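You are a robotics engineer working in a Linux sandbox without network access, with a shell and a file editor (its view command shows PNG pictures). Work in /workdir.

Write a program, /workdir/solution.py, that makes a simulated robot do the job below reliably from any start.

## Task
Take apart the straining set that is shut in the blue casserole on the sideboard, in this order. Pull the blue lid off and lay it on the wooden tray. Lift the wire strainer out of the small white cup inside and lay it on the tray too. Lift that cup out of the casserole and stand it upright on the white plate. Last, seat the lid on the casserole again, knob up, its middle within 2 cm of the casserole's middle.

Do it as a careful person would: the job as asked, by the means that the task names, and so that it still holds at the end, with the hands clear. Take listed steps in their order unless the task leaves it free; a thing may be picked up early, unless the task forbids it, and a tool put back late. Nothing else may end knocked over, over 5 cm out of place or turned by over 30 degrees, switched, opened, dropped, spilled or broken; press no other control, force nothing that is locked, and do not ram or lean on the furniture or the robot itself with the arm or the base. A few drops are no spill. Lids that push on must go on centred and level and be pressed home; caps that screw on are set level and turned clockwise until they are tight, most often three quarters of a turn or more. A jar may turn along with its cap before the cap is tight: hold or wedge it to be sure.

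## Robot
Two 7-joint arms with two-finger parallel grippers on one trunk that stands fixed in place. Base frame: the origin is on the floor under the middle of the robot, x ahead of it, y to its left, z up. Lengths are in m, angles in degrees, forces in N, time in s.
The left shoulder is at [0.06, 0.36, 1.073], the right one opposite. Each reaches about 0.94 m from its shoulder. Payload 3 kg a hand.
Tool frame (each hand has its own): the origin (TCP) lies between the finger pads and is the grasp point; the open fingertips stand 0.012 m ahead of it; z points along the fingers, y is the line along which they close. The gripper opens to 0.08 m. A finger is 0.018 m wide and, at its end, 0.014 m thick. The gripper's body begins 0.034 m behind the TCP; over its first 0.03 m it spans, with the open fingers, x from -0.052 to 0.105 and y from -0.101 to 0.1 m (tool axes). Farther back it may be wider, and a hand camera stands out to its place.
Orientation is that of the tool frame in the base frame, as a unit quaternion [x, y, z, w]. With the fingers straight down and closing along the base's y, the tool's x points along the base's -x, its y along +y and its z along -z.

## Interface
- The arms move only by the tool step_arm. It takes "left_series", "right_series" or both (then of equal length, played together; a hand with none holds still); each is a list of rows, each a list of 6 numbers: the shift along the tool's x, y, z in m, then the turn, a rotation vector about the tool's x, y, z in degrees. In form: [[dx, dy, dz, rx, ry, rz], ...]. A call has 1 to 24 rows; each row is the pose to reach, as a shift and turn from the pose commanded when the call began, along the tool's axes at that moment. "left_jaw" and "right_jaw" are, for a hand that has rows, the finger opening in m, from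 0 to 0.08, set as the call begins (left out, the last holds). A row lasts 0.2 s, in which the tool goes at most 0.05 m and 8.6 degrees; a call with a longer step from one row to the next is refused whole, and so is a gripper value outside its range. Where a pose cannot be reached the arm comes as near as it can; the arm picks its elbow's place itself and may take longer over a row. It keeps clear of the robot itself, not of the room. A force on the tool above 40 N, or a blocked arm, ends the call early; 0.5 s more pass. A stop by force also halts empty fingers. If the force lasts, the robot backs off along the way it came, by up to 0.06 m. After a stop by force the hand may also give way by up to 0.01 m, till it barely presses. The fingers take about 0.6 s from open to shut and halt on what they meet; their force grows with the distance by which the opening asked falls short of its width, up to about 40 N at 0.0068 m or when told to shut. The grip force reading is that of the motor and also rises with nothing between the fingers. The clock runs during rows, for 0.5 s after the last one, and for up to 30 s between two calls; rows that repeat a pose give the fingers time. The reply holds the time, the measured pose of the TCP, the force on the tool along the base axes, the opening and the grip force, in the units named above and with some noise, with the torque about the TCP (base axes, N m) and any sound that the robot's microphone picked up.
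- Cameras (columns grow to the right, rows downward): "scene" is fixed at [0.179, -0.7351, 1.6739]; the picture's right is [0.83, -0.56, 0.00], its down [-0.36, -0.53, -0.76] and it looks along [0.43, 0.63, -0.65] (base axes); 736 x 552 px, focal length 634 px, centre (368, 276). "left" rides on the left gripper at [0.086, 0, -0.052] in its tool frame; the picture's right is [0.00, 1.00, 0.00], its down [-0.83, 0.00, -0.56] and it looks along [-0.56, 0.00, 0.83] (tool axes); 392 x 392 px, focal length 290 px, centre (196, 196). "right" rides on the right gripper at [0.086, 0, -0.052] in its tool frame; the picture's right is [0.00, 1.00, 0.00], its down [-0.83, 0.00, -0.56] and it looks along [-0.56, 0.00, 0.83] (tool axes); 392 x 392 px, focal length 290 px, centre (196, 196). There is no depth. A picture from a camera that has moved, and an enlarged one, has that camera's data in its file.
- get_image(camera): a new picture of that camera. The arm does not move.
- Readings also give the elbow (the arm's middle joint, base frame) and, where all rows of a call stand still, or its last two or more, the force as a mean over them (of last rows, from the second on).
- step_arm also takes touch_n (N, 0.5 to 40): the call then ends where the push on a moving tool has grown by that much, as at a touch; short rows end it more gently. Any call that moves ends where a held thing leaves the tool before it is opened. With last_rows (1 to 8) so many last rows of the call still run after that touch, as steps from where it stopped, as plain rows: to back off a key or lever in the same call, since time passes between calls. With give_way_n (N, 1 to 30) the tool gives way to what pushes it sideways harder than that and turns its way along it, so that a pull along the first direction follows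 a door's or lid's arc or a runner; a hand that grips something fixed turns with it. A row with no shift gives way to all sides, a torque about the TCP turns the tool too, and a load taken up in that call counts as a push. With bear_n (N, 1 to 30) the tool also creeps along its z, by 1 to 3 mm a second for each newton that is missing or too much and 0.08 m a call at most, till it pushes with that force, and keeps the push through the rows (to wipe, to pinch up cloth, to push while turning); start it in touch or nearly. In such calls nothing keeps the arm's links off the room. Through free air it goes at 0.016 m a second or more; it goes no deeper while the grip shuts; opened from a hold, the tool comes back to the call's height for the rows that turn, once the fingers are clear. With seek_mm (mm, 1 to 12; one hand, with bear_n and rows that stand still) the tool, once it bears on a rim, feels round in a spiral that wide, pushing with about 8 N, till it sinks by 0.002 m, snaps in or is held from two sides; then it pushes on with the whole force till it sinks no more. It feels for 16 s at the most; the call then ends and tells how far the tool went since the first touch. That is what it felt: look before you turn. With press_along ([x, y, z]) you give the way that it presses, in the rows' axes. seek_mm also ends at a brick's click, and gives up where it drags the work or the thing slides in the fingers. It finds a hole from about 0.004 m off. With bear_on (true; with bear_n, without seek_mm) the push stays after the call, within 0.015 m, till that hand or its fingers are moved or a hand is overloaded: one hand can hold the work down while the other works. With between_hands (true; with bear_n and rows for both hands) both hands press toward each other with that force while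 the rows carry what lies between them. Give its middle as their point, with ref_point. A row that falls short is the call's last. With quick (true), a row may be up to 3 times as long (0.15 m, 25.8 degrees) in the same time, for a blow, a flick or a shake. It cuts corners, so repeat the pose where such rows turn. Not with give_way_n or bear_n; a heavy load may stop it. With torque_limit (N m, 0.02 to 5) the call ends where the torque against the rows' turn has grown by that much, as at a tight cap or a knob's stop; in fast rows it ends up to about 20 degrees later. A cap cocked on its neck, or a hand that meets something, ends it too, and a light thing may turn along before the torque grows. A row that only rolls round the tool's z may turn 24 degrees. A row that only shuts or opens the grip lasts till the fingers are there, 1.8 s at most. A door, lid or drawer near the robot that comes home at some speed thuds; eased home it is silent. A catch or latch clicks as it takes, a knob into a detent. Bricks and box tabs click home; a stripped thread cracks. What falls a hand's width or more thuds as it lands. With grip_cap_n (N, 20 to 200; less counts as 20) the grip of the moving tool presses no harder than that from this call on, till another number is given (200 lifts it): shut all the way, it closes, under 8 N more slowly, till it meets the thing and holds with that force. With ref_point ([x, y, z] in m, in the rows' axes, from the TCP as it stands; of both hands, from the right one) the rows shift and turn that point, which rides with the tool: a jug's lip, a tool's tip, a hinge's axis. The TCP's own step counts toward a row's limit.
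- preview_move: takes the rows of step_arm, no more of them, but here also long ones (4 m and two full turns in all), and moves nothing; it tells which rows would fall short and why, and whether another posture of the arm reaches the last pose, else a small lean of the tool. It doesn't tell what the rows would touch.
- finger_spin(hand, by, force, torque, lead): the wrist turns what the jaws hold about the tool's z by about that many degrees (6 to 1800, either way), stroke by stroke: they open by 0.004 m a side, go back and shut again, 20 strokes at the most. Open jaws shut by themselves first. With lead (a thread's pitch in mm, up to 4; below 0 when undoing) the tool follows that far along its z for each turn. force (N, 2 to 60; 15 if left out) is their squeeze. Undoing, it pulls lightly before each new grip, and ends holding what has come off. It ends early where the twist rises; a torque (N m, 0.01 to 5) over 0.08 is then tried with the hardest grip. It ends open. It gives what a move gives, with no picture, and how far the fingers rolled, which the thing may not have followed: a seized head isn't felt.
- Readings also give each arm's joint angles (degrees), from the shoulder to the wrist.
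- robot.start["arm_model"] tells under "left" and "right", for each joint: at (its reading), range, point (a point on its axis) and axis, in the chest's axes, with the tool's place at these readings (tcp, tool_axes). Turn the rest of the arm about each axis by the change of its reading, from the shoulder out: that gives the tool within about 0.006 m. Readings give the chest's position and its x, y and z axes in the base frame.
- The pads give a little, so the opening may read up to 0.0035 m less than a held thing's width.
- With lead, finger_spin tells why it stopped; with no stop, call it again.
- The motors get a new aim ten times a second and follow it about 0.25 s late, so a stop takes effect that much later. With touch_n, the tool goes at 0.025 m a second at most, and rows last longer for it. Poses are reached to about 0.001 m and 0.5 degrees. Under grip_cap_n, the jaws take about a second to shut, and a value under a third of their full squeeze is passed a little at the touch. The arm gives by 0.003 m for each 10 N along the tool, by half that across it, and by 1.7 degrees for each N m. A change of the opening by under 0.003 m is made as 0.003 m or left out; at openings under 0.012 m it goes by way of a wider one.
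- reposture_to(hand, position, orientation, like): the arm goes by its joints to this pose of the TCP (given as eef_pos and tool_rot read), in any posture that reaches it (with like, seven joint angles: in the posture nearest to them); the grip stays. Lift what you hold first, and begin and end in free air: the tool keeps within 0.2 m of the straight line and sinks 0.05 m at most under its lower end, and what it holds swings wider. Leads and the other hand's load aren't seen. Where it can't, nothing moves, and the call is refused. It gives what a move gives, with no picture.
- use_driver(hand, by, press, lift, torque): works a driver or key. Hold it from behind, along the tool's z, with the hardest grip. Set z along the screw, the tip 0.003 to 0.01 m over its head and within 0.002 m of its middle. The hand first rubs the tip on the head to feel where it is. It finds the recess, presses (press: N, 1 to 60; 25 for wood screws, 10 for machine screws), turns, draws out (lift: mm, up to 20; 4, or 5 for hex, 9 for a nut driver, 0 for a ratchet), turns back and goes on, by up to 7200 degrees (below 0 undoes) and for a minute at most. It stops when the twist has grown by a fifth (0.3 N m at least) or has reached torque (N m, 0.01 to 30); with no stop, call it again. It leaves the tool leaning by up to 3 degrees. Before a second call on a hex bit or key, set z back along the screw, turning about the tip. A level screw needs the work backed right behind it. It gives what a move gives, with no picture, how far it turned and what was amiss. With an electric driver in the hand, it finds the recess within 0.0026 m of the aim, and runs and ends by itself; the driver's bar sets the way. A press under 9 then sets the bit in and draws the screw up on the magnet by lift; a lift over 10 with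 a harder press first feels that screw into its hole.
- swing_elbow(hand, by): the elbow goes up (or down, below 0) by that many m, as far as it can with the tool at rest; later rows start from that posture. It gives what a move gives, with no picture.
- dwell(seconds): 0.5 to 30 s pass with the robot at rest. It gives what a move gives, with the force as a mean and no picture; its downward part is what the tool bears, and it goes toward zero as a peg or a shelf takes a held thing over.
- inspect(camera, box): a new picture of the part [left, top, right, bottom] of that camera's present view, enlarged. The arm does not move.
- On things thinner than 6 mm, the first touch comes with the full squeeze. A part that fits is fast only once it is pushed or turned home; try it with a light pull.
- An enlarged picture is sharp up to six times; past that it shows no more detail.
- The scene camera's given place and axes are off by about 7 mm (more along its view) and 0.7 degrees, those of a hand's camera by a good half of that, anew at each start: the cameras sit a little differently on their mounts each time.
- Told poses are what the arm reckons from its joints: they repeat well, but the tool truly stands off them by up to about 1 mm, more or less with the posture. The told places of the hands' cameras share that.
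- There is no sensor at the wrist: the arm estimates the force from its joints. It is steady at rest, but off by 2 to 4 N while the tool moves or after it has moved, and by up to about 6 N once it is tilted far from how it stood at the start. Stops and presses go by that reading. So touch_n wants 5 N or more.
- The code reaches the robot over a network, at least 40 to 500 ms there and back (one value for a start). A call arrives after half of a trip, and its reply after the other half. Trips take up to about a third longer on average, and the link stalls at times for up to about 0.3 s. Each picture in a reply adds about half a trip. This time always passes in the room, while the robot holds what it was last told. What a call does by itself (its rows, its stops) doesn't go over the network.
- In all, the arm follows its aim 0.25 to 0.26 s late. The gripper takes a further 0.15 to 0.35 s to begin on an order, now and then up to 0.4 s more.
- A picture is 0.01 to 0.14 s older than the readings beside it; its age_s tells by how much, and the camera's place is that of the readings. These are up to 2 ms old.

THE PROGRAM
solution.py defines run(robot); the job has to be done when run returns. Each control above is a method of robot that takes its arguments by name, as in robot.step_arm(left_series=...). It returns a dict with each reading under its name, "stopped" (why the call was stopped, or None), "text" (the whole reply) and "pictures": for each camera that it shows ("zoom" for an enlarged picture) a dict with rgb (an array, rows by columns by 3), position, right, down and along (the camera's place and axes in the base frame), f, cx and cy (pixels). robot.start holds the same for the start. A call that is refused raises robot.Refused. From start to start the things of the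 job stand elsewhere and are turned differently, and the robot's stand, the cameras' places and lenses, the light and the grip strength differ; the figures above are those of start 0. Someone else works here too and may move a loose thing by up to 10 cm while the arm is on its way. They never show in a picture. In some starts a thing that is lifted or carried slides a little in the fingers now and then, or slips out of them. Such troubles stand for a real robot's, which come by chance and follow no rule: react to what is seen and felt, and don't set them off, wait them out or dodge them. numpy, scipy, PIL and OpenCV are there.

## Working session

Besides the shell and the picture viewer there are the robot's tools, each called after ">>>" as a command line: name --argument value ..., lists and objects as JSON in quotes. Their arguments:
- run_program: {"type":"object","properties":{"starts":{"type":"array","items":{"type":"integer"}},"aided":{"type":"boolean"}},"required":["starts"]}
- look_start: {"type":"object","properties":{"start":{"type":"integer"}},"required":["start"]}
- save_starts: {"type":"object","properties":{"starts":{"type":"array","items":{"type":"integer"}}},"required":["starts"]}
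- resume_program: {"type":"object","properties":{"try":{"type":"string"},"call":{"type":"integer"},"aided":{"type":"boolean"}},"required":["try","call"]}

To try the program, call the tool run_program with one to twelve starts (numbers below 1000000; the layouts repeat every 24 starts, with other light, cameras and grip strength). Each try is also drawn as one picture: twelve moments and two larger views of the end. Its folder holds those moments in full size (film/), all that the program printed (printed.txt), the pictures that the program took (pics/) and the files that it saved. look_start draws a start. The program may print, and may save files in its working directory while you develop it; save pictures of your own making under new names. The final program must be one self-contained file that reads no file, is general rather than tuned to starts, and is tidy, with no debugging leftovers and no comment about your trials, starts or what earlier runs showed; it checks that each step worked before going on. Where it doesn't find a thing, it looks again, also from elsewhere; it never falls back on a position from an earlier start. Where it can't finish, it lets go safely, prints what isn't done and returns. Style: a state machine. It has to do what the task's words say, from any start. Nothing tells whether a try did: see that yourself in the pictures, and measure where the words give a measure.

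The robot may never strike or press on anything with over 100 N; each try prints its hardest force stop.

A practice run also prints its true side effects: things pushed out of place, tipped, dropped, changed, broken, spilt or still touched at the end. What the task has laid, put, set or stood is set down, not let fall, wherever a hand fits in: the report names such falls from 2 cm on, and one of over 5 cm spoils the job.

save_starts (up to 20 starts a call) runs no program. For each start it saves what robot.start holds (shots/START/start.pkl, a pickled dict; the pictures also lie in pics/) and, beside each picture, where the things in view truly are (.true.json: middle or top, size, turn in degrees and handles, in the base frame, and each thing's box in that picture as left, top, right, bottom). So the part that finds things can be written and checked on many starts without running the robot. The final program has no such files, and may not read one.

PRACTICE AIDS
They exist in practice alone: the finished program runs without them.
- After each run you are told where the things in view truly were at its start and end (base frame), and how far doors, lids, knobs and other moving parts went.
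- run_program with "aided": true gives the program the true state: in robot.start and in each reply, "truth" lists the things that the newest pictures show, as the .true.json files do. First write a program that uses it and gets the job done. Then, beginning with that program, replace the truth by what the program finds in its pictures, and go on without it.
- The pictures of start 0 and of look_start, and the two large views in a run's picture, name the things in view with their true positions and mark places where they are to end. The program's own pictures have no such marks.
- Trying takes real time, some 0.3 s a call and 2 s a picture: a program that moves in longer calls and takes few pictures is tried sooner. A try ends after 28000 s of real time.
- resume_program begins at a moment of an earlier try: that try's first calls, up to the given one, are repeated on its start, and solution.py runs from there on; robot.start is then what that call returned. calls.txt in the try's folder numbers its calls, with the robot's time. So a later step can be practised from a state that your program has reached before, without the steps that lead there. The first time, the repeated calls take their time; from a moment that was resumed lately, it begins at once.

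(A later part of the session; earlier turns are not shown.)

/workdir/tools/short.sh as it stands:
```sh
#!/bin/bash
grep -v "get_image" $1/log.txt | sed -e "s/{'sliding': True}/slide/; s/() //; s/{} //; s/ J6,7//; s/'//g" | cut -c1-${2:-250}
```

```bash
cd /workdir && cp -r src src_v2 && bash tools/short.sh runs/007_start20 220 | head -150
```

```text
== SURVEY lay the lid on the tray t=0
  LOCATE lid views [0, 1, 2] r 0.80 {sliding: True, rough: True} -> ok [0.6053 0.1233 0.9335 | 0.0 0.0 0.0] score 1.03 sup 0.52 seen 1.20 true [0.603, 0.118, 0.954] [0.924, 0.985] tilt 0 err 2.3 5.3 1.4s
  LOCATE plate views [0, 1, 2] r 0.80 {sliding: True, rough: True} -> ok [0.3981 0.2939 0.8400 | 0.0 0.0 0.0] score 1.86 sup 0.66 seen 1.17 true [0.384, 0.281, 0.83] [0.82, 0.841] tilt 0 err 14.1 12.9 1.0s
  LOCATE tray views [0, 1, 2] r 0.80 {sliding: True, rough: True} -> ok [1.0125 -0.2365 0.8200 | 47.2 0.0 0.0] score 1.59 sup 0.61 seen 0.94 true [0.973, -0.249, 0.851] [0.82, 0.882] tilt 0 err 39.5 12.5 2.3s
== CALIBRATE lay the lid on the tray t=0
  #4 t7.1 right rows 12 pos [0.2617, -0.3035, 1.2518] F [-0.6, -1.3, 1.8] T [0.18, -0.04, -0.16] w 0.0801 g 0 [93.0, -56.0] 
  #5 t8.9 left rows 5 pos [0.3418, 0.305, 1.0451] F [0.7, 0.2, -0.2] T [0.08, -0.05, 0.14] w 0.0801 g 0 [70.4, -2.3] 
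  #8 t11.6 right rows 4 pos [0.2972, -0.3192, 1.2524] F [-2.7, -1.6, 0.4] T [0.12, -0.18, 0.03] w 0.0801 g 0 [86.1, -42.7] 
  #9 t14.3 left rows 9 pos [0.5899, 0.1733, 1.1293] F [0.0, 1.4, -0.4] T [-0.11, 0.16, 0.16] w 0.0801 g 0 [75.8, -50.8] 
  #11 t17.3 left rows 8 pos [0.557, 0.1443, 1.131] F [0.1, 0.5, 1.2] T [0.05, 0.0, 0.15] w 0.0801 g 0 [79.0, 0.4] 
  #13 t20.2 left rows 8 pos [0.5574, 0.0996, 1.1297] F [-0.4, 0.5, -0.3] T [0.17, -0.15, 0.1] w 0.0801 g 0 [75.7, 50.9] 
  #16 t24.3 left rows 11 pos [0.3172, 0.339, 1.2514] F [0.7, 0.8, 1.5] T [0.1, 0.28, 0.17] w 0.0801 g 0 [81.9, -24.3] 
  #17 t28.2 right rows 14 pos [0.7896, -0.1874, 1.1356] F [-0.2, -2.0, 1.3] T [0.24, 0.09, 0.05] w 0.0801 g 0 [77.0, 27.4] 
  #19 t30.8 right rows 6 pos [0.809, -0.3421, 1.1388] F [-0.8, -1.8, 0.7] T [0.17, -0.05, -0.06] w 0.0801 g 0 [77.1, -26.4] 
  #22 t36.2 right rows 14 pos [0.5553, 0.1314, 1.1307] F [-1.0, -0.9, 2.1] T [0.14, -0.1, -0.09] w 0.0801 g 0 [88.9, 54.6] 
  #24 t39.8 right rows 8 pos [0.565, 0.0896, 1.1292] F [-1.5, -1.6, 2.1] T [0.37, -0.24, 0.0] w 0.0801 g 0 [89.6, 4.4] 
  #26 t42.7 right rows 8 pos [0.6069, 0.07, 1.1296] F [-1.9, -1.1, 2.1] T [0.24, -0.2, -0.09] w 0.0801 g 0 [89.7, -45.7] 
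  LOCATE lid views [3] r 0.06 {sliding: True, rough: True} -> ok [0.5067 0.1443 0.9335 | 0.0 0.0 0.0] score 0.75 sup 0.52 seen 0.27 true [0.603, 0.118, 0.954] [0.924, 0.985] tilt 0 err -96.3 26.3 0.2s
  LOCATE lid views [4] r 0.06 {sliding: True, rough: True} -> ok [0.6206 0.1371 0.9335 | 0.0 0.0 0.0] score 1.01 sup 0.94 seen 0.40 true [0.603, 0.118, 0.954] [0.924, 0.985] tilt 0 err 17.6 19.1 0.3s
  LOCATE lid views [5] r 0.06 {sliding: True, rough: True} -> ok [0.6057 0.1245 0.9335 | 0.0 0.0 0.0] score 1.19 sup 0.54 seen 1.00 true [0.603, 0.118, 0.954] [0.924, 0.985] tilt 0 err 2.7 6.5 0.2s
  LOCATE lid views [6] r 0.06 {sliding: True, rough: True} -> ok [0.6010 0.1232 0.9335 | 0.0 0.0 0.0] score 1.17 sup 0.51 seen 1.00 true [0.603, 0.118, 0.954] [0.924, 0.985] tilt 0 err -2.0 5.2 0.1s
  LOCATE lid views [7] r 0.06 {sliding: True, rough: True} -> ok [0.5990 0.1196 0.9335 | 0.0 0.0 0.0] score 1.23 sup 0.55 seen 1.00 true [0.603, 0.118, 0.954] [0.924, 0.985] tilt 0 err -4.0 1.6 0.2s
  LOCATE lid views [8] r 0.06 {sliding: True, rough: True} -> ok [0.6177 0.0746 0.9335 | 0.0 0.0 0.0] score 0.81 sup 0.44 seen 0.32 true [0.603, 0.118, 0.954] [0.924, 0.985] tilt 0 err 14.7 -43.4 0.3s
  LOCATE lid views [9] r 0.06 {sliding: True, rough: True} -> MISS [0.5513 0.0873 0.9335 | 0.0 0.0 0.0] score 0.00 sup 0.00 seen 0.00 true [0.603, 0.118, 0.954] [0.924, 0.985] tilt 0 err -51.7 -30.7 0.1s
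  LOCATE lid views [10] r 0.06 {sliding: True, rough: True} -> MISS [0.5513 0.0873 0.9335 | 0.0 0.0 0.0] score 0.00 sup 0.00 seen 0.00 true [0.603, 0.118, 0.954] [0.924, 0.985] tilt 0 err -51.7 -30.7 0.2s
  LOCATE lid views [11] r 0.06 {sliding: True, rough: True} -> MISS [0.4882 0.2713 0.9335 | 0.0 0.0 0.0] score 0.17 sup 1.00 seen 0.04 true [0.603, 0.118, 0.954] [0.924, 0.985] tilt 0 err -114.8 153.3 0.3s
  LOCATE lid views [12] r 0.06 {sliding: True, rough: True} -> ok [0.6064 0.1240 0.9335 | 0.0 0.0 0.0] score 1.14 sup 0.48 seen 1.00 true [0.603, 0.118, 0.954] [0.924, 0.985] tilt 0 err 3.4 6.0 0.1s
  LOCATE lid views [13] r 0.06 {sliding: True, rough: True} -> ok [0.6024 0.1192 0.9335 | 0.0 0.0 0.0] score 1.14 sup 0.51 seen 1.00 true [0.603, 0.118, 0.954] [0.924, 0.985] tilt 0 err -0.6 1.2 0.2s
  LOCATE lid views [14] r 0.06 {sliding: True, rough: True} -> ok [0.5984 0.1202 0.9335 | 0.0 0.0 0.0] score 1.15 sup 0.48 seen 1.00 true [0.603, 0.118, 0.954] [0.924, 0.985] tilt 0 err -4.6 2.2 0.1s
  LOCATE lid views [15] r 0.06 {sliding: True, rough: True} -> ok [0.6190 0.1369 0.9335 | 0.0 0.0 0.0] score 1.04 sup 0.82 seen 1.00 true [0.603, 0.118, 0.954] [0.924, 0.985] tilt 0 err 16.0 18.9 0.3s
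  LOCATE plate views [3] r 0.06 {sliding: True, rough: True} -> ok [0.3812 0.2847 0.8400 | 0.0 0.0 0.0] score 1.96 sup 0.55 seen 1.00 true [0.384, 0.281, 0.83] [0.82, 0.841] tilt 0 err -2.8 3.7 0.2s
  LOCATE plate views [4] r 0.06 {sliding: True, rough: True} -> MISS [0.3441 0.2579 0.8400 | 0.0 0.0 0.0] score 0.00 sup 0.00 seen 0.00 true [0.384, 0.281, 0.83] [0.82, 0.841] tilt 0 err -39.9 -23.1 0.2s
  LOCATE plate views [5] r 0.06 {sliding: True, rough: True} -> ok [0.3870 0.2870 0.8400 | 0.0 0.0 0.0] score 1.35 sup 1.00 seen 0.25 true [0.384, 0.281, 0.83] [0.82, 0.841] tilt 0 err 3.0 6.0 0.2s
  LOCATE plate views [6] r 0.06 {sliding: True, rough: True} -> MISS [0.3910 0.2740 0.8400 | 0.0 0.0 0.0] score 0.92 sup 0.31 seen 0.22 true [0.384, 0.281, 0.83] [0.82, 0.841] tilt 0 err 7.0 -7.0 0.2s
  LOCATE plate views [7] r 0.06 {sliding: True, rough: True} -> ok [0.3814 0.2865 0.8400 | 0.0 0.0 0.0] score 1.42 sup 0.84 seen 0.32 true [0.384, 0.281, 0.83] [0.82, 0.841] tilt 0 err -2.6 5.5 0.2s
  LOCATE plate views [8] r 0.06 {sliding: True, rough: True} -> MISS [0.2810 0.2300 0.8400 | 0.0 0.0 0.0] score 0.49 sup 0.42 seen 0.20 true [0.384, 0.281, 0.83] [0.82, 0.841] tilt 0 err -103.0 -51.0 0.3s
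  LOCATE plate views [9] r 0.06 {sliding: True, rough: True} -> MISS [0.3441 0.2579 0.8400 | 0.0 0.0 0.0] score 0.00 sup 0.00 seen 0.00 true [0.384, 0.281, 0.83] [0.82, 0.841] tilt 0 err -39.9 -23.1 0.1s
  LOCATE plate views [10] r 0.06 {sliding: True, rough: True} -> MISS [0.3441 0.2579 0.8400 | 0.0 0.0 0.0] score 0.00 sup 0.00 seen 0.00 true [0.384, 0.281, 0.83] [0.82, 0.841] tilt 0 err -39.9 -23.1 0.1s
  LOCATE plate views [11] r 0.06 {sliding: True, rough: True} -> MISS [0.2808 0.3200 0.8400 | 0.0 0.0 0.0] score 1.07 sup 0.48 seen 0.45 true [0.384, 0.281, 0.83] [0.82, 0.841] tilt 0 err -103.2 39.0 0.3s
  LOCATE plate views [12] r 0.06 {sliding: True, rough: True} -> ok [0.3838 0.2844 0.8400 | 0.0 0.0 0.0] score 1.34 sup 1.00 seen 0.25 true [0.384, 0.281, 0.83] [0.82, 0.841] tilt 0 err -0.2 3.4 0.2s
  LOCATE plate views [13] r 0.06 {sliding: True, rough: True} -> ok [0.3843 0.2852 0.8400 | 0.0 0.0 0.0] score 1.54 sup 0.88 seen 0.40 true [0.384, 0.281, 0.83] [0.82, 0.841] tilt 0 err 0.3 4.2 0.1s
  LOCATE plate views [14] r 0.06 {sliding: True, rough: True} -> ok [0.3845 0.2852 0.8400 | 0.0 0.0 0.0] score 1.28 sup 0.53 seen 0.53 true [0.384, 0.281, 0.83] [0.82, 0.841] tilt 0 err 0.5 4.2 0.2s
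  LOCATE plate views [15] r 0.06 {sliding: True, rough: True} -> MISS [0.4900 0.3490 0.8400 | 0.0 0.0 0.0] score 0.83 sup 0.41 seen 0.37 true [0.384, 0.281, 0.83] [0.82, 0.841] tilt 0 err 106.0 68.0 0.2s
  LOCATE tray views [3] r 0.06 {sliding: True, rough: True} -> MISS [0.9525 -0.2665 0.8200 | 47.2 0.0 0.0] score 0.00 sup 0.00 seen 0.00 true [0.973, -0.249, 0.851] [0.82, 0.882] tilt 0 err -20.5 -17.5 0.1s
  LOCATE tray views [4] r 0.06 {sliding: True, rough: True} -> ok [1.0153 -0.2107 0.8200 | 42.3 0.0 0.0] score 1.83 sup 0.89 seen 0.50 true [0.973, -0.249, 0.851] [0.82, 0.882] tilt 0 err 42.3 38.3 0.2s
  LOCATE tray views [5] r 0.06 {sliding: True, rough: True} -> MISS [0.9699 -0.2619 0.8200 | 41.3 0.0 0.0] score 1.09 sup 0.92 seen 0.08 true [0.973, -0.249, 0.851] [0.82, 0.882] tilt 0 err -3.1 -12.9 0.2s
  LOCATE tray views [6] r 0.06 {sliding: True, rough: True} -> MISS [1.0016 -0.2284 0.8200 | 40.8 0.0 0.0] score 1.20 sup 1.00 seen 0.10 true [0.973, -0.249, 0.851] [0.82, 0.882] tilt 0 err 28.6 20.6 0.2s
  LOCATE tray views [7] r 0.06 {sliding: True, rough: True} -> MISS [0.9393 -0.2679 0.8200 | 48.6 0.0 0.0] score 0.47 sup 1.00 seen 0.01 true [0.973, -0.249, 0.851] [0.82, 0.882] tilt 0 err -33.7 -18.9 0.2s
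  LOCATE tray views [8] r 0.06 {sliding: True, rough: True} -> ok [1.0147 -0.2113 0.8200 | 42.4 0.0 0.0] score 1.83 sup 0.86 seen 0.50 true [0.973, -0.249, 0.851] [0.82, 0.882] tilt 0 err 41.7 37.7 0.2s
  LOCATE tray views [9] r 0.06 {sliding: True, rough: True} -> ok [0.9951 -0.2461 0.8200 | 41.9 0.0 0.0] score 1.72 sup 0.70 seen 0.49 true [0.973, -0.249, 0.851] [0.82, 0.882] tilt 0 err 22.1 2.9 0.2s
  LOCATE tray views [10] r 0.06 {sliding: True, rough: True} -> ok [1.0057 -0.2300 0.8200 | 41.9 0.0 0.0] score 1.68 sup 0.83 seen 0.49 true [0.973, -0.249, 0.851] [0.82, 0.882] tilt 0 err 32.7 19.0 0.1s
  LOCATE tray views [11] r 0.06 {sliding: True, rough: True} -> ok [0.9943 -0.2310 0.8200 | 42.1 0.0 0.0] score 1.83 sup 1.00 seen 0.34 true [0.973, -0.249, 0.851] [0.82, 0.882] tilt 0 err 21.3 18.0 0.3s
  LOCATE tray views [12] r 0.06 {sliding: True, rough: True} -> MISS [0.9775 -0.2220 0.8200 | 35.0 0.0 0.0] score 1.08 sup 0.31 seen 0.09 true [0.973, -0.249, 0.851] [0.82, 0.882] tilt 0 err 4.5 27.0 0.1s
  LOCATE tray views [13] r 0.06 {sliding: True, rough: True} -> MISS [0.9706 -0.1416 0.8200 | 53.5 0.0 0.0] score 0.02 sup 0.40 seen 0.03 true [0.973, -0.249, 0.851] [0.82, 0.882] tilt 0 err -2.4 107.4 0.1s
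  LOCATE tray views [14] r 0.06 {sliding: True, rough: True} -> MISS [0.9525 -0.2665 0.8200 | 47.2 0.0 0.0] score 0.00 sup 0.00 seen 0.00 true [0.973, -0.249, 0.851] [0.82, 0.882] tilt 0 err -20.5 -17.5 0.1s
  LOCATE tray views [15] r 0.06 {sliding: True, rough: True} -> ok [1.0149 -0.2111 0.8200 | 42.3 0.0 0.0] score 1.83 sup 0.88 seen 0.50 true [0.973, -0.249, 0.851] [0.82, 0.882] tilt 0 err 41.9 37.9 0.2s
!! TROUBLE calibrate Trouble(the pictures do not agree)
== RECOVER lay the lid on the tray t=43
== SURVEY lay the lid on the tray t=43
  #29 t53.0 right rows 13 pos [0.3136, -0.3356, 1.2488] F [-0.3, -1.1, 1.0] T [0.24, 0.17, -0.07] w 0.0801 g 0 [83.5, -39.5] 
  LOCATE lid views [16, 17, 18] r 0.80 {sliding: True, rough: True} -> ok [0.6037 0.1196 0.9335 | 0.0 0.0 0.0] score 1.16 sup 0.83 seen 2.00 true [0.603, 0.118, 0.954] [0.924, 0.985] tilt 0 err 0.7 1.6 0.6s
  LOCATE plate views [16, 17, 18] r 0.80 {sliding: True, rough: True} -> ok [0.3840 0.2823 0.8400 | 0.0 0.0 0.0] score 2.08 sup 1.00 seen 1.17 true [0.384, 0.281, 0.83] [0.82, 0.841] tilt 0 err 0.0 1.3 0.4s
  LOCATE tray views [16, 17, 18] r 0.80 {sliding: True, rough: True} -> ok [1.0056 -0.2310 0.8200 | 42.0 0.0 0.0] score 1.64 sup 0.72 seen 1.40 true [0.973, -0.249, 0.851] [0.82, 0.882] tilt 0 err 32.6 18.0 1.7s
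== CALIBRATE lay the lid on the tray t=53
  #33 t58.8 right rows 6 pos [0.2605, -0.3037, 1.2522] F [0.4, -2.7, 0.7] T [0.36, 0.0, -0.03] w 0.0801 g 0 [94.4, -62.6] 
  #34 t60.8 left rows 6 pos [0.327, 0.296, 1.0443] F [0.4, 0.5, 0.1] T [0.24, -0.1, 0.22] w 0.0801 g 0 [71.6, 2.1] 
  #37 t63.5 right rows 4 pos [0.2968, -0.319, 1.2527] F [-0.8, -1.0, 1.9] T [0.05, 0.02, -0.05] w 0.0801 g 0 [86.7, -47.8] 
  #38 t66.1 left rows 9 pos [0.589, 0.171, 1.1297] F [0.0, 0.6, 0.4] T [0.11, -0.04, 0.16] w 0.0801 g 0 [76.2, -51.3] 
  #40 t69.1 left rows 8 pos [0.5559, 0.1406, 1.13] F [-0.4, 0.6, -0.3] T [-0.01, 0.0, 0.16] w 0.0801 g 0 [79.1, 0.1] 
  #42 t72.0 left rows 8 pos [0.5572, 0.0968, 1.1297] F [0.2, -0.1, 0.3] T [0.06, 0.23, -0.03] w 0.0801 g 0 [75.6, 50.4] 
  #45 t76.1 left rows 11 pos [0.3163, 0.3368, 1.2528] F [0.7, -1.3, 0.5] T [0.41, 0.21, 0.14] w 0.0801 g 0 [83.1, -17.6] 
  #46 t79.5 right rows 13 pos [0.7814, -0.1821, 1.1381] F [-2.0, -1.7, 2.4] T [0.21, -0.25, 0.09] w 0.0801 g 0 [76.4, 30.1] 
  #48 t82.8 right rows 6 pos [0.8036, -0.3368, 1.1365] F [-0.7, -2.6, 0.3] T [0.34, -0.07, -0.05] w 0.0801 g 0 [75.9, -23.5] 
  #51 t88.3 right rows 14 pos [0.5502, 0.125, 1.1323] F [-1.6, -1.1, 1.8] T [0.32, -0.19, -0.03] w 0.0801 g 0 [87.3, 56.1] 
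  #53 t92.1 right rows 8 pos [0.5639, 0.0856, 1.1304] F [0.3, -1.1, 2.1] T [0.28, -0.02, -0.12] w 0.0801 g 0 [90.2, 7.0] 
  #55 t95.0 right rows 8 pos [0.6054, 0.0677, 1.1293] F [-0.1, -1.3, 1.7] T [0.26, 0.0, 0.0] w 0.0801 g 0 [90.5, -43.4] 
  LOCATE lid views [19] r 0.06 {sliding: True, rough: True} -> MISS [0.4924 0.1386 0.9335 | 0.0 0.0 0.0] score 0.75 sup 0.53 seen 0.23 true [0.603, 0.118, 0.954] [0.924, 0.985] tilt 0 err -110.6 20.6 0.1s
  LOCATE lid views [20] r 0.06 {sliding: True, rough: True} -> ok [0.6117 0.1153 0.9335 | 0.0 0.0 0.0] score 1.02 sup 0.97 seen 0.48 true [0.603, 0.118, 0.954] [0.924, 0.985] tilt 0 err 8.7 -2.7 0.2s
  LOCATE lid views [21] r 0.06 {sliding: True, rough: True} -> ok [0.6049 0.1196 0.9335 | 0.0 0.0 0.0] score 1.38 sup 0.94 seen 1.00 true [0.603, 0.118, 0.954] [0.924, 0.985] tilt 0 err 1.9 1.6 0.2s
  LOCATE lid views [22] r 0.06 {sliding: True, rough: True} -> ok [0.6041 0.1193 0.9335 | 0.0 0.0 0.0] score 1.40 sup 0.96 seen 1.00 true [0.603, 0.118, 0.954] [0.924, 0.985] tilt 0 err 1.1 1.3 0.1s
  LOCATE lid views [23] r 0.06 {sliding: True, rough: True} -> ok [0.6043 0.1197 0.9335 | 0.0 0.0 0.0] score 1.46 sup 0.96 seen 1.00 true [0.603, 0.118, 0.954] [0.924, 0.985] tilt 0 err 1.3 1.7 0.1s
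  LOCATE lid views [24] r 0.06 {sliding: True, rough: True} -> ok [0.6133 0.1168 0.9335 | 0.0 0.0 0.0] score 0.80 sup 0.86 seen 0.26 true [0.603, 0.118, 0.954] [0.924, 0.985] tilt 0 err 10.3 -1.2 0.2s
  LOCATE lid views [25] r 0.06 {sliding: True, rough: True} -> MISS [0.5497 0.0836 0.9335 | 0.0 0.0 0.0] score 0.00 sup 0.00 seen 0.00 true [0.603, 0.118, 0.954] [0.924, 0.985] tilt 0 err -53.3 -34.4 0.1s
  LOCATE lid views [26] r 0.06 {sliding: True, rough: True} -> MISS [0.5497 0.0836 0.9335 | 0.0 0.0 0.0] score 0.00 sup 0.00 seen 0.00 true [0.603, 0.118, 0.954] [0.924, 0.985] tilt 0 err -53.3 -34.4 0.1s
  LOCATE lid views [27] r 0.06 {sliding: True, rough: True} -> MISS [0.5497 0.0836 0.9335 | 0.0 0.0 0.0] score 0.00 sup 0.00 seen 0.00 true [0.603, 0.118, 0.954] [0.924, 0.985] tilt 0 err -53.3 -34.4 0.2s
  LOCATE lid views [28] r 0.06 {sliding: True, rough: True} -> ok [0.6035 0.1182 0.9335 | 0.0 0.0 0.0] score 1.18 sup 0.54 seen 1.00 true [0.603, 0.118, 0.954] [0.924, 0.985] tilt 0 err 0.5 0.2 0.1s
  LOCATE lid views [29] r 0.06 {sliding: True, rough: True} -> ok [0.6033 0.1200 0.9335 | 0.0 0.0 0.0] score 1.19 sup 0.60 seen 1.00 true [0.603, 0.118, 0.954] [0.924, 0.985] tilt 0 err 0.3 2.0 0.1s
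  LOCATE lid views [30] r 0.06 {sliding: True, rough: True} -> ok [0.6020 0.1201 0.9335 | 0.0 0.0 0.0] score 1.21 sup 0.61 seen 1.00 true [0.603, 0.118, 0.954] [0.924, 0.985] tilt 0 err -1.0 2.1 0.1s
  LOCATE lid views [31] r 0.06 {sliding: True, rough: True} -> ok [0.6109 0.1154 0.9335 | 0.0 0.0 0.0] score 0.92 sup 0.79 seen 1.00 true [0.603, 0.118, 0.954] [0.924, 0.985] tilt 0 err 7.9 -2.6 0.1s
  LOCATE plate views [19] r 0.06 {sliding: True, rough: True} -> ok [0.3843 0.2815 0.8400 | 0.0 0.0 0.0] score 2.05 sup 1.00 seen 1.00 true [0.384, 0.281, 0.83] [0.82, 0.841] tilt 0 err 0.3 0.5 0.1s
  LOCATE plate views [20] r 0.06 {sliding: True, rough: True} -> MISS [0.2737 0.1775 0.8400 | 0.0 0.0 0.0] score 0.40 sup 0.44 seen 0.15 true [0.384, 0.281, 0.83] [0.82, 0.841] tilt 0 err -110.3 -103.5 0.1s
  LOCATE plate views [21] r 0.06 {sliding: True, rough: True} -> ok [0.3863 0.2823 0.8400 | 0.0 0.0 0.0] score 1.36 sup 1.00 seen 0.25 true [0.384, 0.281, 0.83] [0.82, 0.841] tilt 0 err 2.3 1.3 0.1s
  LOCATE plate views [22] r 0.06 {sliding: True, rough: True} -> MISS [0.3847 0.2641 0.8400 | 0.0 0.0 0.0] score 0.83 sup 0.40 seen 0.17 true [0.384, 0.281, 0.83] [0.82, 0.841] tilt 0 err 0.7 -16.9 0.1s
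  LOCATE plate views [23] r 0.06 {sliding: True, rough: True} -> ok [0.3855 0.2804 0.8400 | 0.0 0.0 0.0] score 1.42 sup 0.83 seen 0.30 true [0.384, 0.281, 0.83] [0.82, 0.841] tilt 0 err 1.5 -0.6 0.1s
  LOCATE plate views [24] r 0.06 {sliding: True, rough: True} -> MISS [0.2746 0.2629 0.8400 | 0.0 0.0 0.0] score 0.51 sup 0.44 seen 0.27 true [0.384, 0.281, 0.83] [0.82, 0.841] tilt 0 err -109.4 -18.1 0.1s
  LOCATE plate views [25] r 0.06 {sliding: True, rough: True} -> MISS [0.3300 0.2463 0.8400 | 0.0 0.0 0.0] score 0.00 sup 0.00 seen 0.00 true [0.384, 0.281, 0.83] [0.82, 0.841] tilt 0 err -54.0 -34.7 0.1s
  LOCATE plate views [26] r 0.06 {sliding: True, rough: True} -> MISS [0.3300 0.2463 0.8400 | 0.0 0.0 0.0] score 0.00 sup 0.00 seen 0.00 true [0.384, 0.281, 0.83] [0.82, 0.841] tilt 0 err -54.0 -34.7 0.1s
  LOCATE plate views [27] r 0.06 {sliding: True, rough: True} -> MISS [0.2699 0.2688 0.8400 | 0.0 0.0 0.0] score 0.97 sup 0.72 seen 0.30 true [0.384, 0.281, 0.83] [0.82, 0.841] tilt 0 err -114.1 -12.2 0.1s
  LOCATE plate views [28] r 0.06 {sliding: True, rough: True} -> ok [0.3841 0.2805 0.8400 | 0.0 0.0 0.0] score 1.34 sup 1.00 seen 0.25 true [0.384, 0.281, 0.83] [0.82, 0.841] tilt 0 err 0.1 -0.5 0.1s
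  LOCATE plate views [29] r 0.06 {sliding: True, rough: True} -> ok [0.3850 0.2822 0.8400 | 0.0 0.0 0.0] score 1.56 sup 0.78 seen 0.38 true [0.384, 0.281, 0.83] [0.82, 0.841] tilt 0 err 1.0 1.2 0.1s
  LOCATE plate views [30] r 0.06 {sliding: True, rough: True} -> ok [0.3850 0.2839 0.8400 | 0.0 0.0 0.0] score 1.34 sup 0.59 seen 0.57 true [0.384, 0.281, 0.83] [0.82, 0.841] tilt 0 err 1.0 2.9 0.1s
  LOCATE plate views [31] r 0.06 {sliding: True, rough: True} -> MISS [0.4720 0.2631 0.8400 | 0.0 0.0 0.0] score 0.80 sup 0.48 seen 0.42 true [0.384, 0.281, 0.83] [0.82, 0.841] tilt 0 err 88.0 -17.9 0.1s
  LOCATE tray views [19] r 0.06 {sliding: True, rough: True} -> MISS [0.9456 -0.2610 0.8200 | 42.0 0.0 0.0] score 0.00 sup 0.00 seen 0.00 true [0.973, -0.249, 0.851] [0.82, 0.882] tilt 0 err -27.4 -12.0 0.1s
  LOCATE tray views [20] r 0.06 {sliding: True, rough: True} -> ok [1.0068 -0.2296 0.8200 | 42.0 0.0 0.0] score 1.85 sup 0.83 seen 0.50 true [0.973, -0.249, 0.851] [0.82, 0.882] tilt 0 err 33.8 19.4 0.2s
  LOCATE tray views [21] r 0.06 {sliding: True, rough: True} -> MISS [0.9768 -0.2396 0.8200 | 41.9 0.0 0.0] score 1.12 sup 1.00 seen 0.08 true [0.973, -0.249, 0.851] [0.82, 0.882] tilt 0 err 3.8 9.4 0.2s
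  LOCATE tray views [22] r 0.06 {sliding: True, rough: True} -> MISS [0.9859 -0.2326 0.8200 | 42.7 0.0 0.0] score 1.21 sup 1.00 seen 0.10 true [0.973, -0.249, 0.851] [0.82, 0.882] tilt 0 err 12.9 16.4 0.2s
  LOCATE tray views [23] r 0.06 {sliding: True, rough: True} -> MISS [1.0408 -0.1492 0.8200 | 52.9 0.0 0.0] score 0.46 sup 0.33 seen 0.04 true [0.973, -0.249, 0.851] [0.82, 0.882] tilt 0 err 67.8 99.8 0.2s
  LOCATE tray views [24] r 0.06 {sliding: True, rough: True} -> ok [1.0071 -0.2293 0.8200 | 42.0 0.0 0.0] score 1.84 sup 0.79 seen 0.50 true [0.973, -0.249, 0.851] [0.82, 0.882] tilt 0 err 34.1 19.7 0.3s
  LOCATE tray views [25] r 0.06 {sliding: True, rough: True} -> ok [0.9990 -0.2481 0.8200 | 42.3 0.0 0.0] score 1.72 sup 0.73 seen 0.49 true [0.973, -0.249, 0.851] [0.82, 0.882] tilt 0 err 26.0 0.9 0.2s
  LOCATE tray views [26] r 0.06 {sliding: True, rough: True} -> ok [1.0079 -0.2300 0.8200 | 42.3 0.0 0.0] score 1.67 sup 0.76 seen 0.50 true [0.973, -0.249, 0.851] [0.82, 0.882] tilt 0 err 34.9 19.0 0.2s
  LOCATE tray views [27] r 0.06 {sliding: True, rough: True} -> ok [0.9856 -0.2488 0.8200 | 42.0 0.0 0.0] score 1.90 sup 1.00 seen 0.38 true [0.973, -0.249, 0.851] [0.82, 0.882] tilt 0 err 12.6 0.2 0.2s
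  LOCATE tray views [28] r 0.06 {sliding: True, rough: True} -> MISS [0.9759 -0.2256 0.8200 | 34.5 0.0 0.0] score 1.09 sup 0.54 seen 0.09 true [0.973, -0.249, 0.851] [0.82, 0.882] tilt 0 err 2.9 23.4 0.2s
  LOCATE tray views [29] r 0.06 {sliding: True, rough: True} -> MISS [0.9404 -0.1898 0.8200 | 58.5 0.0 0.0] score 0.02 sup 0.00 seen 0.03 true [0.973, -0.249, 0.851] [0.82, 0.882] tilt 0 err -32.6 59.2 0.2s
  LOCATE tray views [30] r 0.06 {sliding: True, rough: True} -> MISS [0.9456 -0.2610 0.8200 | 42.0 0.0 0.0] score 0.00 sup 0.00 seen 0.00 true [0.973, -0.249, 0.851] [0.82, 0.882] tilt 0 err -27.4 -12.0 0.1s
  LOCATE tray views [31] r 0.06 {sliding: True, rough: True} -> ok [1.0068 -0.2296 0.8200 | 42.0 0.0 0.0] score 1.85 sup 0.83 seen 0.50 true [0.973, -0.249, 0.851] [0.82, 0.882] tilt 0 err 33.8 19.4 0.2s
!! TROUBLE calibrate Trouble(the pictures do not agree)
== RECOVER lay the lid on the tray t=95
== SURVEY lay the lid on the tray t=95
  #58 t104.2 left rows 7 pos [0.3348, 0.4001, 1.2363] F [2.1, -0.1, 0.5] T [0.28, 0.26, 0.18] w 0.0801 g 0 [84.9, 7.5] 
  #59 t107.8 right rows 13 pos [0.2882, -0.3138, 1.2522] F [-1.6, -0.7, 0.5] T [0.2, -0.02, -0.07] w 0.0801 g 0 [91.0, -61.3] 
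  LOCATE lid views [32, 33, 34] r 0.80 {sliding: True, rough: True} -> ok [0.6039 0.1200 0.9335 | 0.0 0.0 0.0] score 1.09 sup 0.60 seen 1.95 true [0.603, 0.118, 0.954] [0.924, 0.985] tilt 0 err 0.9 2.0 0.6s
  LOCATE plate views [32, 33, 34] r 0.80 {sliding: True, rough: True} -> ok [0.3837 0.2825 0.8400 | 0.0 0.0 0.0] score 2.06 sup 0.96 seen 1.65 true [0.384, 0.281, 0.83] [0.82, 0.841] tilt 0 err -0.3 1.5 0.4s
  LOCATE tray views [32, 33, 34] r 0.80 {sliding: True, rough: True} -> ok [1.0055 -0.2270 0.8200 | 42.2 0.0 0.0] score 1.70 sup 0.87 seen 0.74 true [0.973, -0.249, 0.851] [0.82, 0.882] tilt 0 err 32.5 22.0 1.4s
== CALIBRATE lay the lid on the tray t=108
  #63 t113.0 right rows 3 pos [0.2607, -0.3042, 1.2526] F [0.4, -2.1, 1.7] T [0.33, -0.05, 0.05] w 0.0801 g 0 [97.1, -72.5] 
  #64 t115.0 left rows 6 pos [0.3274, 0.2958, 1.0451] F [-0.1, 0.8, 0.8] T [0.1, -0.15, 0.28] w 0.0801 g 0 [72.2, 7.9] 
  #67 t117.8 right rows 4 pos [0.297, -0.3186, 1.2518] F [-1.5, -2.9, 2.7] T [0.28, -0.06, -0.1] w 0.0801 g 0 [89.7, -58.3] 
  #68 t120.7 left rows 9 pos [0.5886, 0.1688, 1.1294] F [0.2, 0.9, -0.2] T [0.07, 0.05, 0.06] w 0.0801 g 0 [75.8, -51.6] 
  #70 t123.6 left rows 8 pos [0.5561, 0.1415, 1.1305] F [0.3, 0.6, 0.0] T [0.16, -0.03, 0.29] w 0.0801 g 0 [79.1, 0.3] 
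  #72 t126.5 left rows 8 pos [0.5568, 0.0967, 1.1289] F [0.5, 0.8, -0.5] T [-0.07, 0.02, 0.21] w 0.0801 g 0 [75.6, 49.9] 
  #75 t130.3 left rows 10 pos [0.3165, 0.337, 1.2527] F [1.9, -0.5, 1.0] T [0.08, 0.17, -0.06] w 0.0801 g 0 [85.1, -10.0] 
  #76 t134.5 right rows 13 pos [0.7823, -0.1826, 1.1395] F [0.5, -1.4, 1.1] T [0.3, 0.03, 0.05] w 0.0801 g 0 [77.6, 34.6] 
  #78 t137.8 right rows 6 pos [0.8045, -0.3323, 1.1363] F [-0.6, -1.2, 0.2] T [0.21, -0.13, 0.08] w 0.0801 g 0 [77.6, -18.8] 
  #81 t142.5 right rows 14 pos [0.5523, 0.1277, 1.1294] F [-0.2, -2.8, 1.7] T [0.39, -0.14, -0.07] w 0.0801 g 0 [88.9, 61.0] 
  #83 t146.2 right rows 8 pos [0.564, 0.0851, 1.1288] F [-1.0, -1.5, 1.6] T [0.12, -0.17, -0.11] w 0.0801 g 0 [91.1, 11.3] 
  #85 t149.1 right rows 8 pos [0.6051, 0.0674, 1.1293] F [-1.5, -2.2, 1.6] T [0.33, -0.23, -0.06] w 0.0801 g 0 [92.9, -39.8] 
  LOCATE lid views [35] r 0.06 {sliding: True, rough: True} -> ok [0.4834 0.1385 0.9335 | 0.0 0.0 0.0] score 0.76 sup 0.42 seen 0.29 true [0.603, 0.118, 0.954] [0.924, 0.985] tilt 0 err -119.6 20.5 0.1s
  LOCATE lid views [36] r 0.06 {sliding: True, rough: True} -> ok [0.6098 0.1174 0.9335 | 0.0 0.0 0.0] score 1.05 sup 0.97 seen 0.43 true [0.603, 0.118, 0.954] [0.924, 0.985] tilt 0 err 6.8 -0.6 0.2s
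  LOCATE lid views [37] r 0.06 {sliding: True, rough: True} -> ok [0.6041 0.1194 0.9335 | 0.0 0.0 0.0] score 1.39 sup 0.95 seen 1.00 true [0.603, 0.118, 0.954] [0.924, 0.985] tilt 0 err 1.1 1.4 0.1s
  LOCATE lid views [38] r 0.06 {sliding: True, rough: True} -> ok [0.6040 0.1192 0.9335 | 0.0 0.0 0.0] score 1.41 sup 0.98 seen 1.00 true [0.603, 0.118, 0.954] [0.924, 0.985] tilt 0 err 1.0 1.2 0.1s
  LOCATE lid views [39] r 0.06 {sliding: True, rough: True} -> ok [0.6043 0.1189 0.9335 | 0.0 0.0 0.0] score 1.47 sup 0.96 seen 1.00 true [0.603, 0.118, 0.954] [0.924, 0.985] tilt 0 err 1.3 0.9 0.1s
  LOCATE lid views [40] r 0.06 {sliding: True, rough: True} -> MISS [0.6076 0.1162 0.9335 | 0.0 0.0 0.0] score 0.80 sup 0.95 seen 0.24 true [0.603, 0.118, 0.954] [0.924, 0.985] tilt 0 err 4.6 -1.8 0.2s
  LOCATE lid views [41] r 0.06 {sliding: True, rough: True} -> MISS [0.5499 0.0840 0.9335 | 0.0 0.0 0.0] score 0.00 sup 0.00 seen 0.00 true [0.603, 0.118, 0.954] [0.924, 0.985] tilt 0 err -53.1 -34.0 0.1s
  LOCATE lid views [42] r 0.06 {sliding: True, rough: True} -> MISS [0.5499 0.0840 0.9335 | 0.0 0.0 0.0] score 0.00 sup 0.00 seen 0.00 true [0.603, 0.118, 0.954] [0.924, 0.985] tilt 0 err -53.1 -34.0 0.1s
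  LOCATE lid views [43] r 0.06 {sliding: True, rough: True} -> MISS [0.4656 0.1755 0.9335 | 0.0 0.0 0.0] score 0.08 sup 0.50 seen 0.05 true [0.603, 0.118, 0.954] [0.924, 0.985] tilt 0 err -137.4 57.5 0.1s
  LOCATE lid views [44] r 0.06 {sliding: True, rough: True} -> ok [0.6040 0.1180 0.9335 | 0.0 0.0 0.0] score 1.21 sup 0.55 seen 1.00 true [0.603, 0.118, 0.954] [0.924, 0.985] tilt 0 err 1.0 0.0 0.1s
  LOCATE lid views [45] r 0.06 {sliding: True, rough: True} -> ok [0.6038 0.1188 0.9335 | 0.0 0.0 0.0] score 1.21 sup 0.61 seen 1.00 true [0.603, 0.118, 0.954] [0.924, 0.985] tilt 0 err 0.8 0.8 0.1s
  LOCATE lid views [46] r 0.06 {sliding: True, rough: True} -> ok [0.6029 0.1196 0.9335 | 0.0 0.0 0.0] score 1.22 sup 0.54 seen 1.00 true [0.603, 0.118, 0.954] [0.924, 0.985] tilt 0 err -0.1 1.6 0.1s
  LOCATE lid views [47] r 0.06 {sliding: True, rough: True} -> ok [0.6097 0.1176 0.9335 | 0.0 0.0 0.0] score 0.81 sup 0.81 seen 0.76 true [0.603, 0.118, 0.954] [0.924, 0.985] tilt 0 err 6.7 -0.4 0.1s
  LOCATE plate views [35] r 0.06 {sliding: True, rough: True} -> ok [0.3841 0.2811 0.8400 | 0.0 0.0 0.0] score 2.04 sup 1.00 seen 1.00 true [0.384, 0.281, 0.83] [0.82, 0.841] tilt 0 err 0.1 0.1 0.1s
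```

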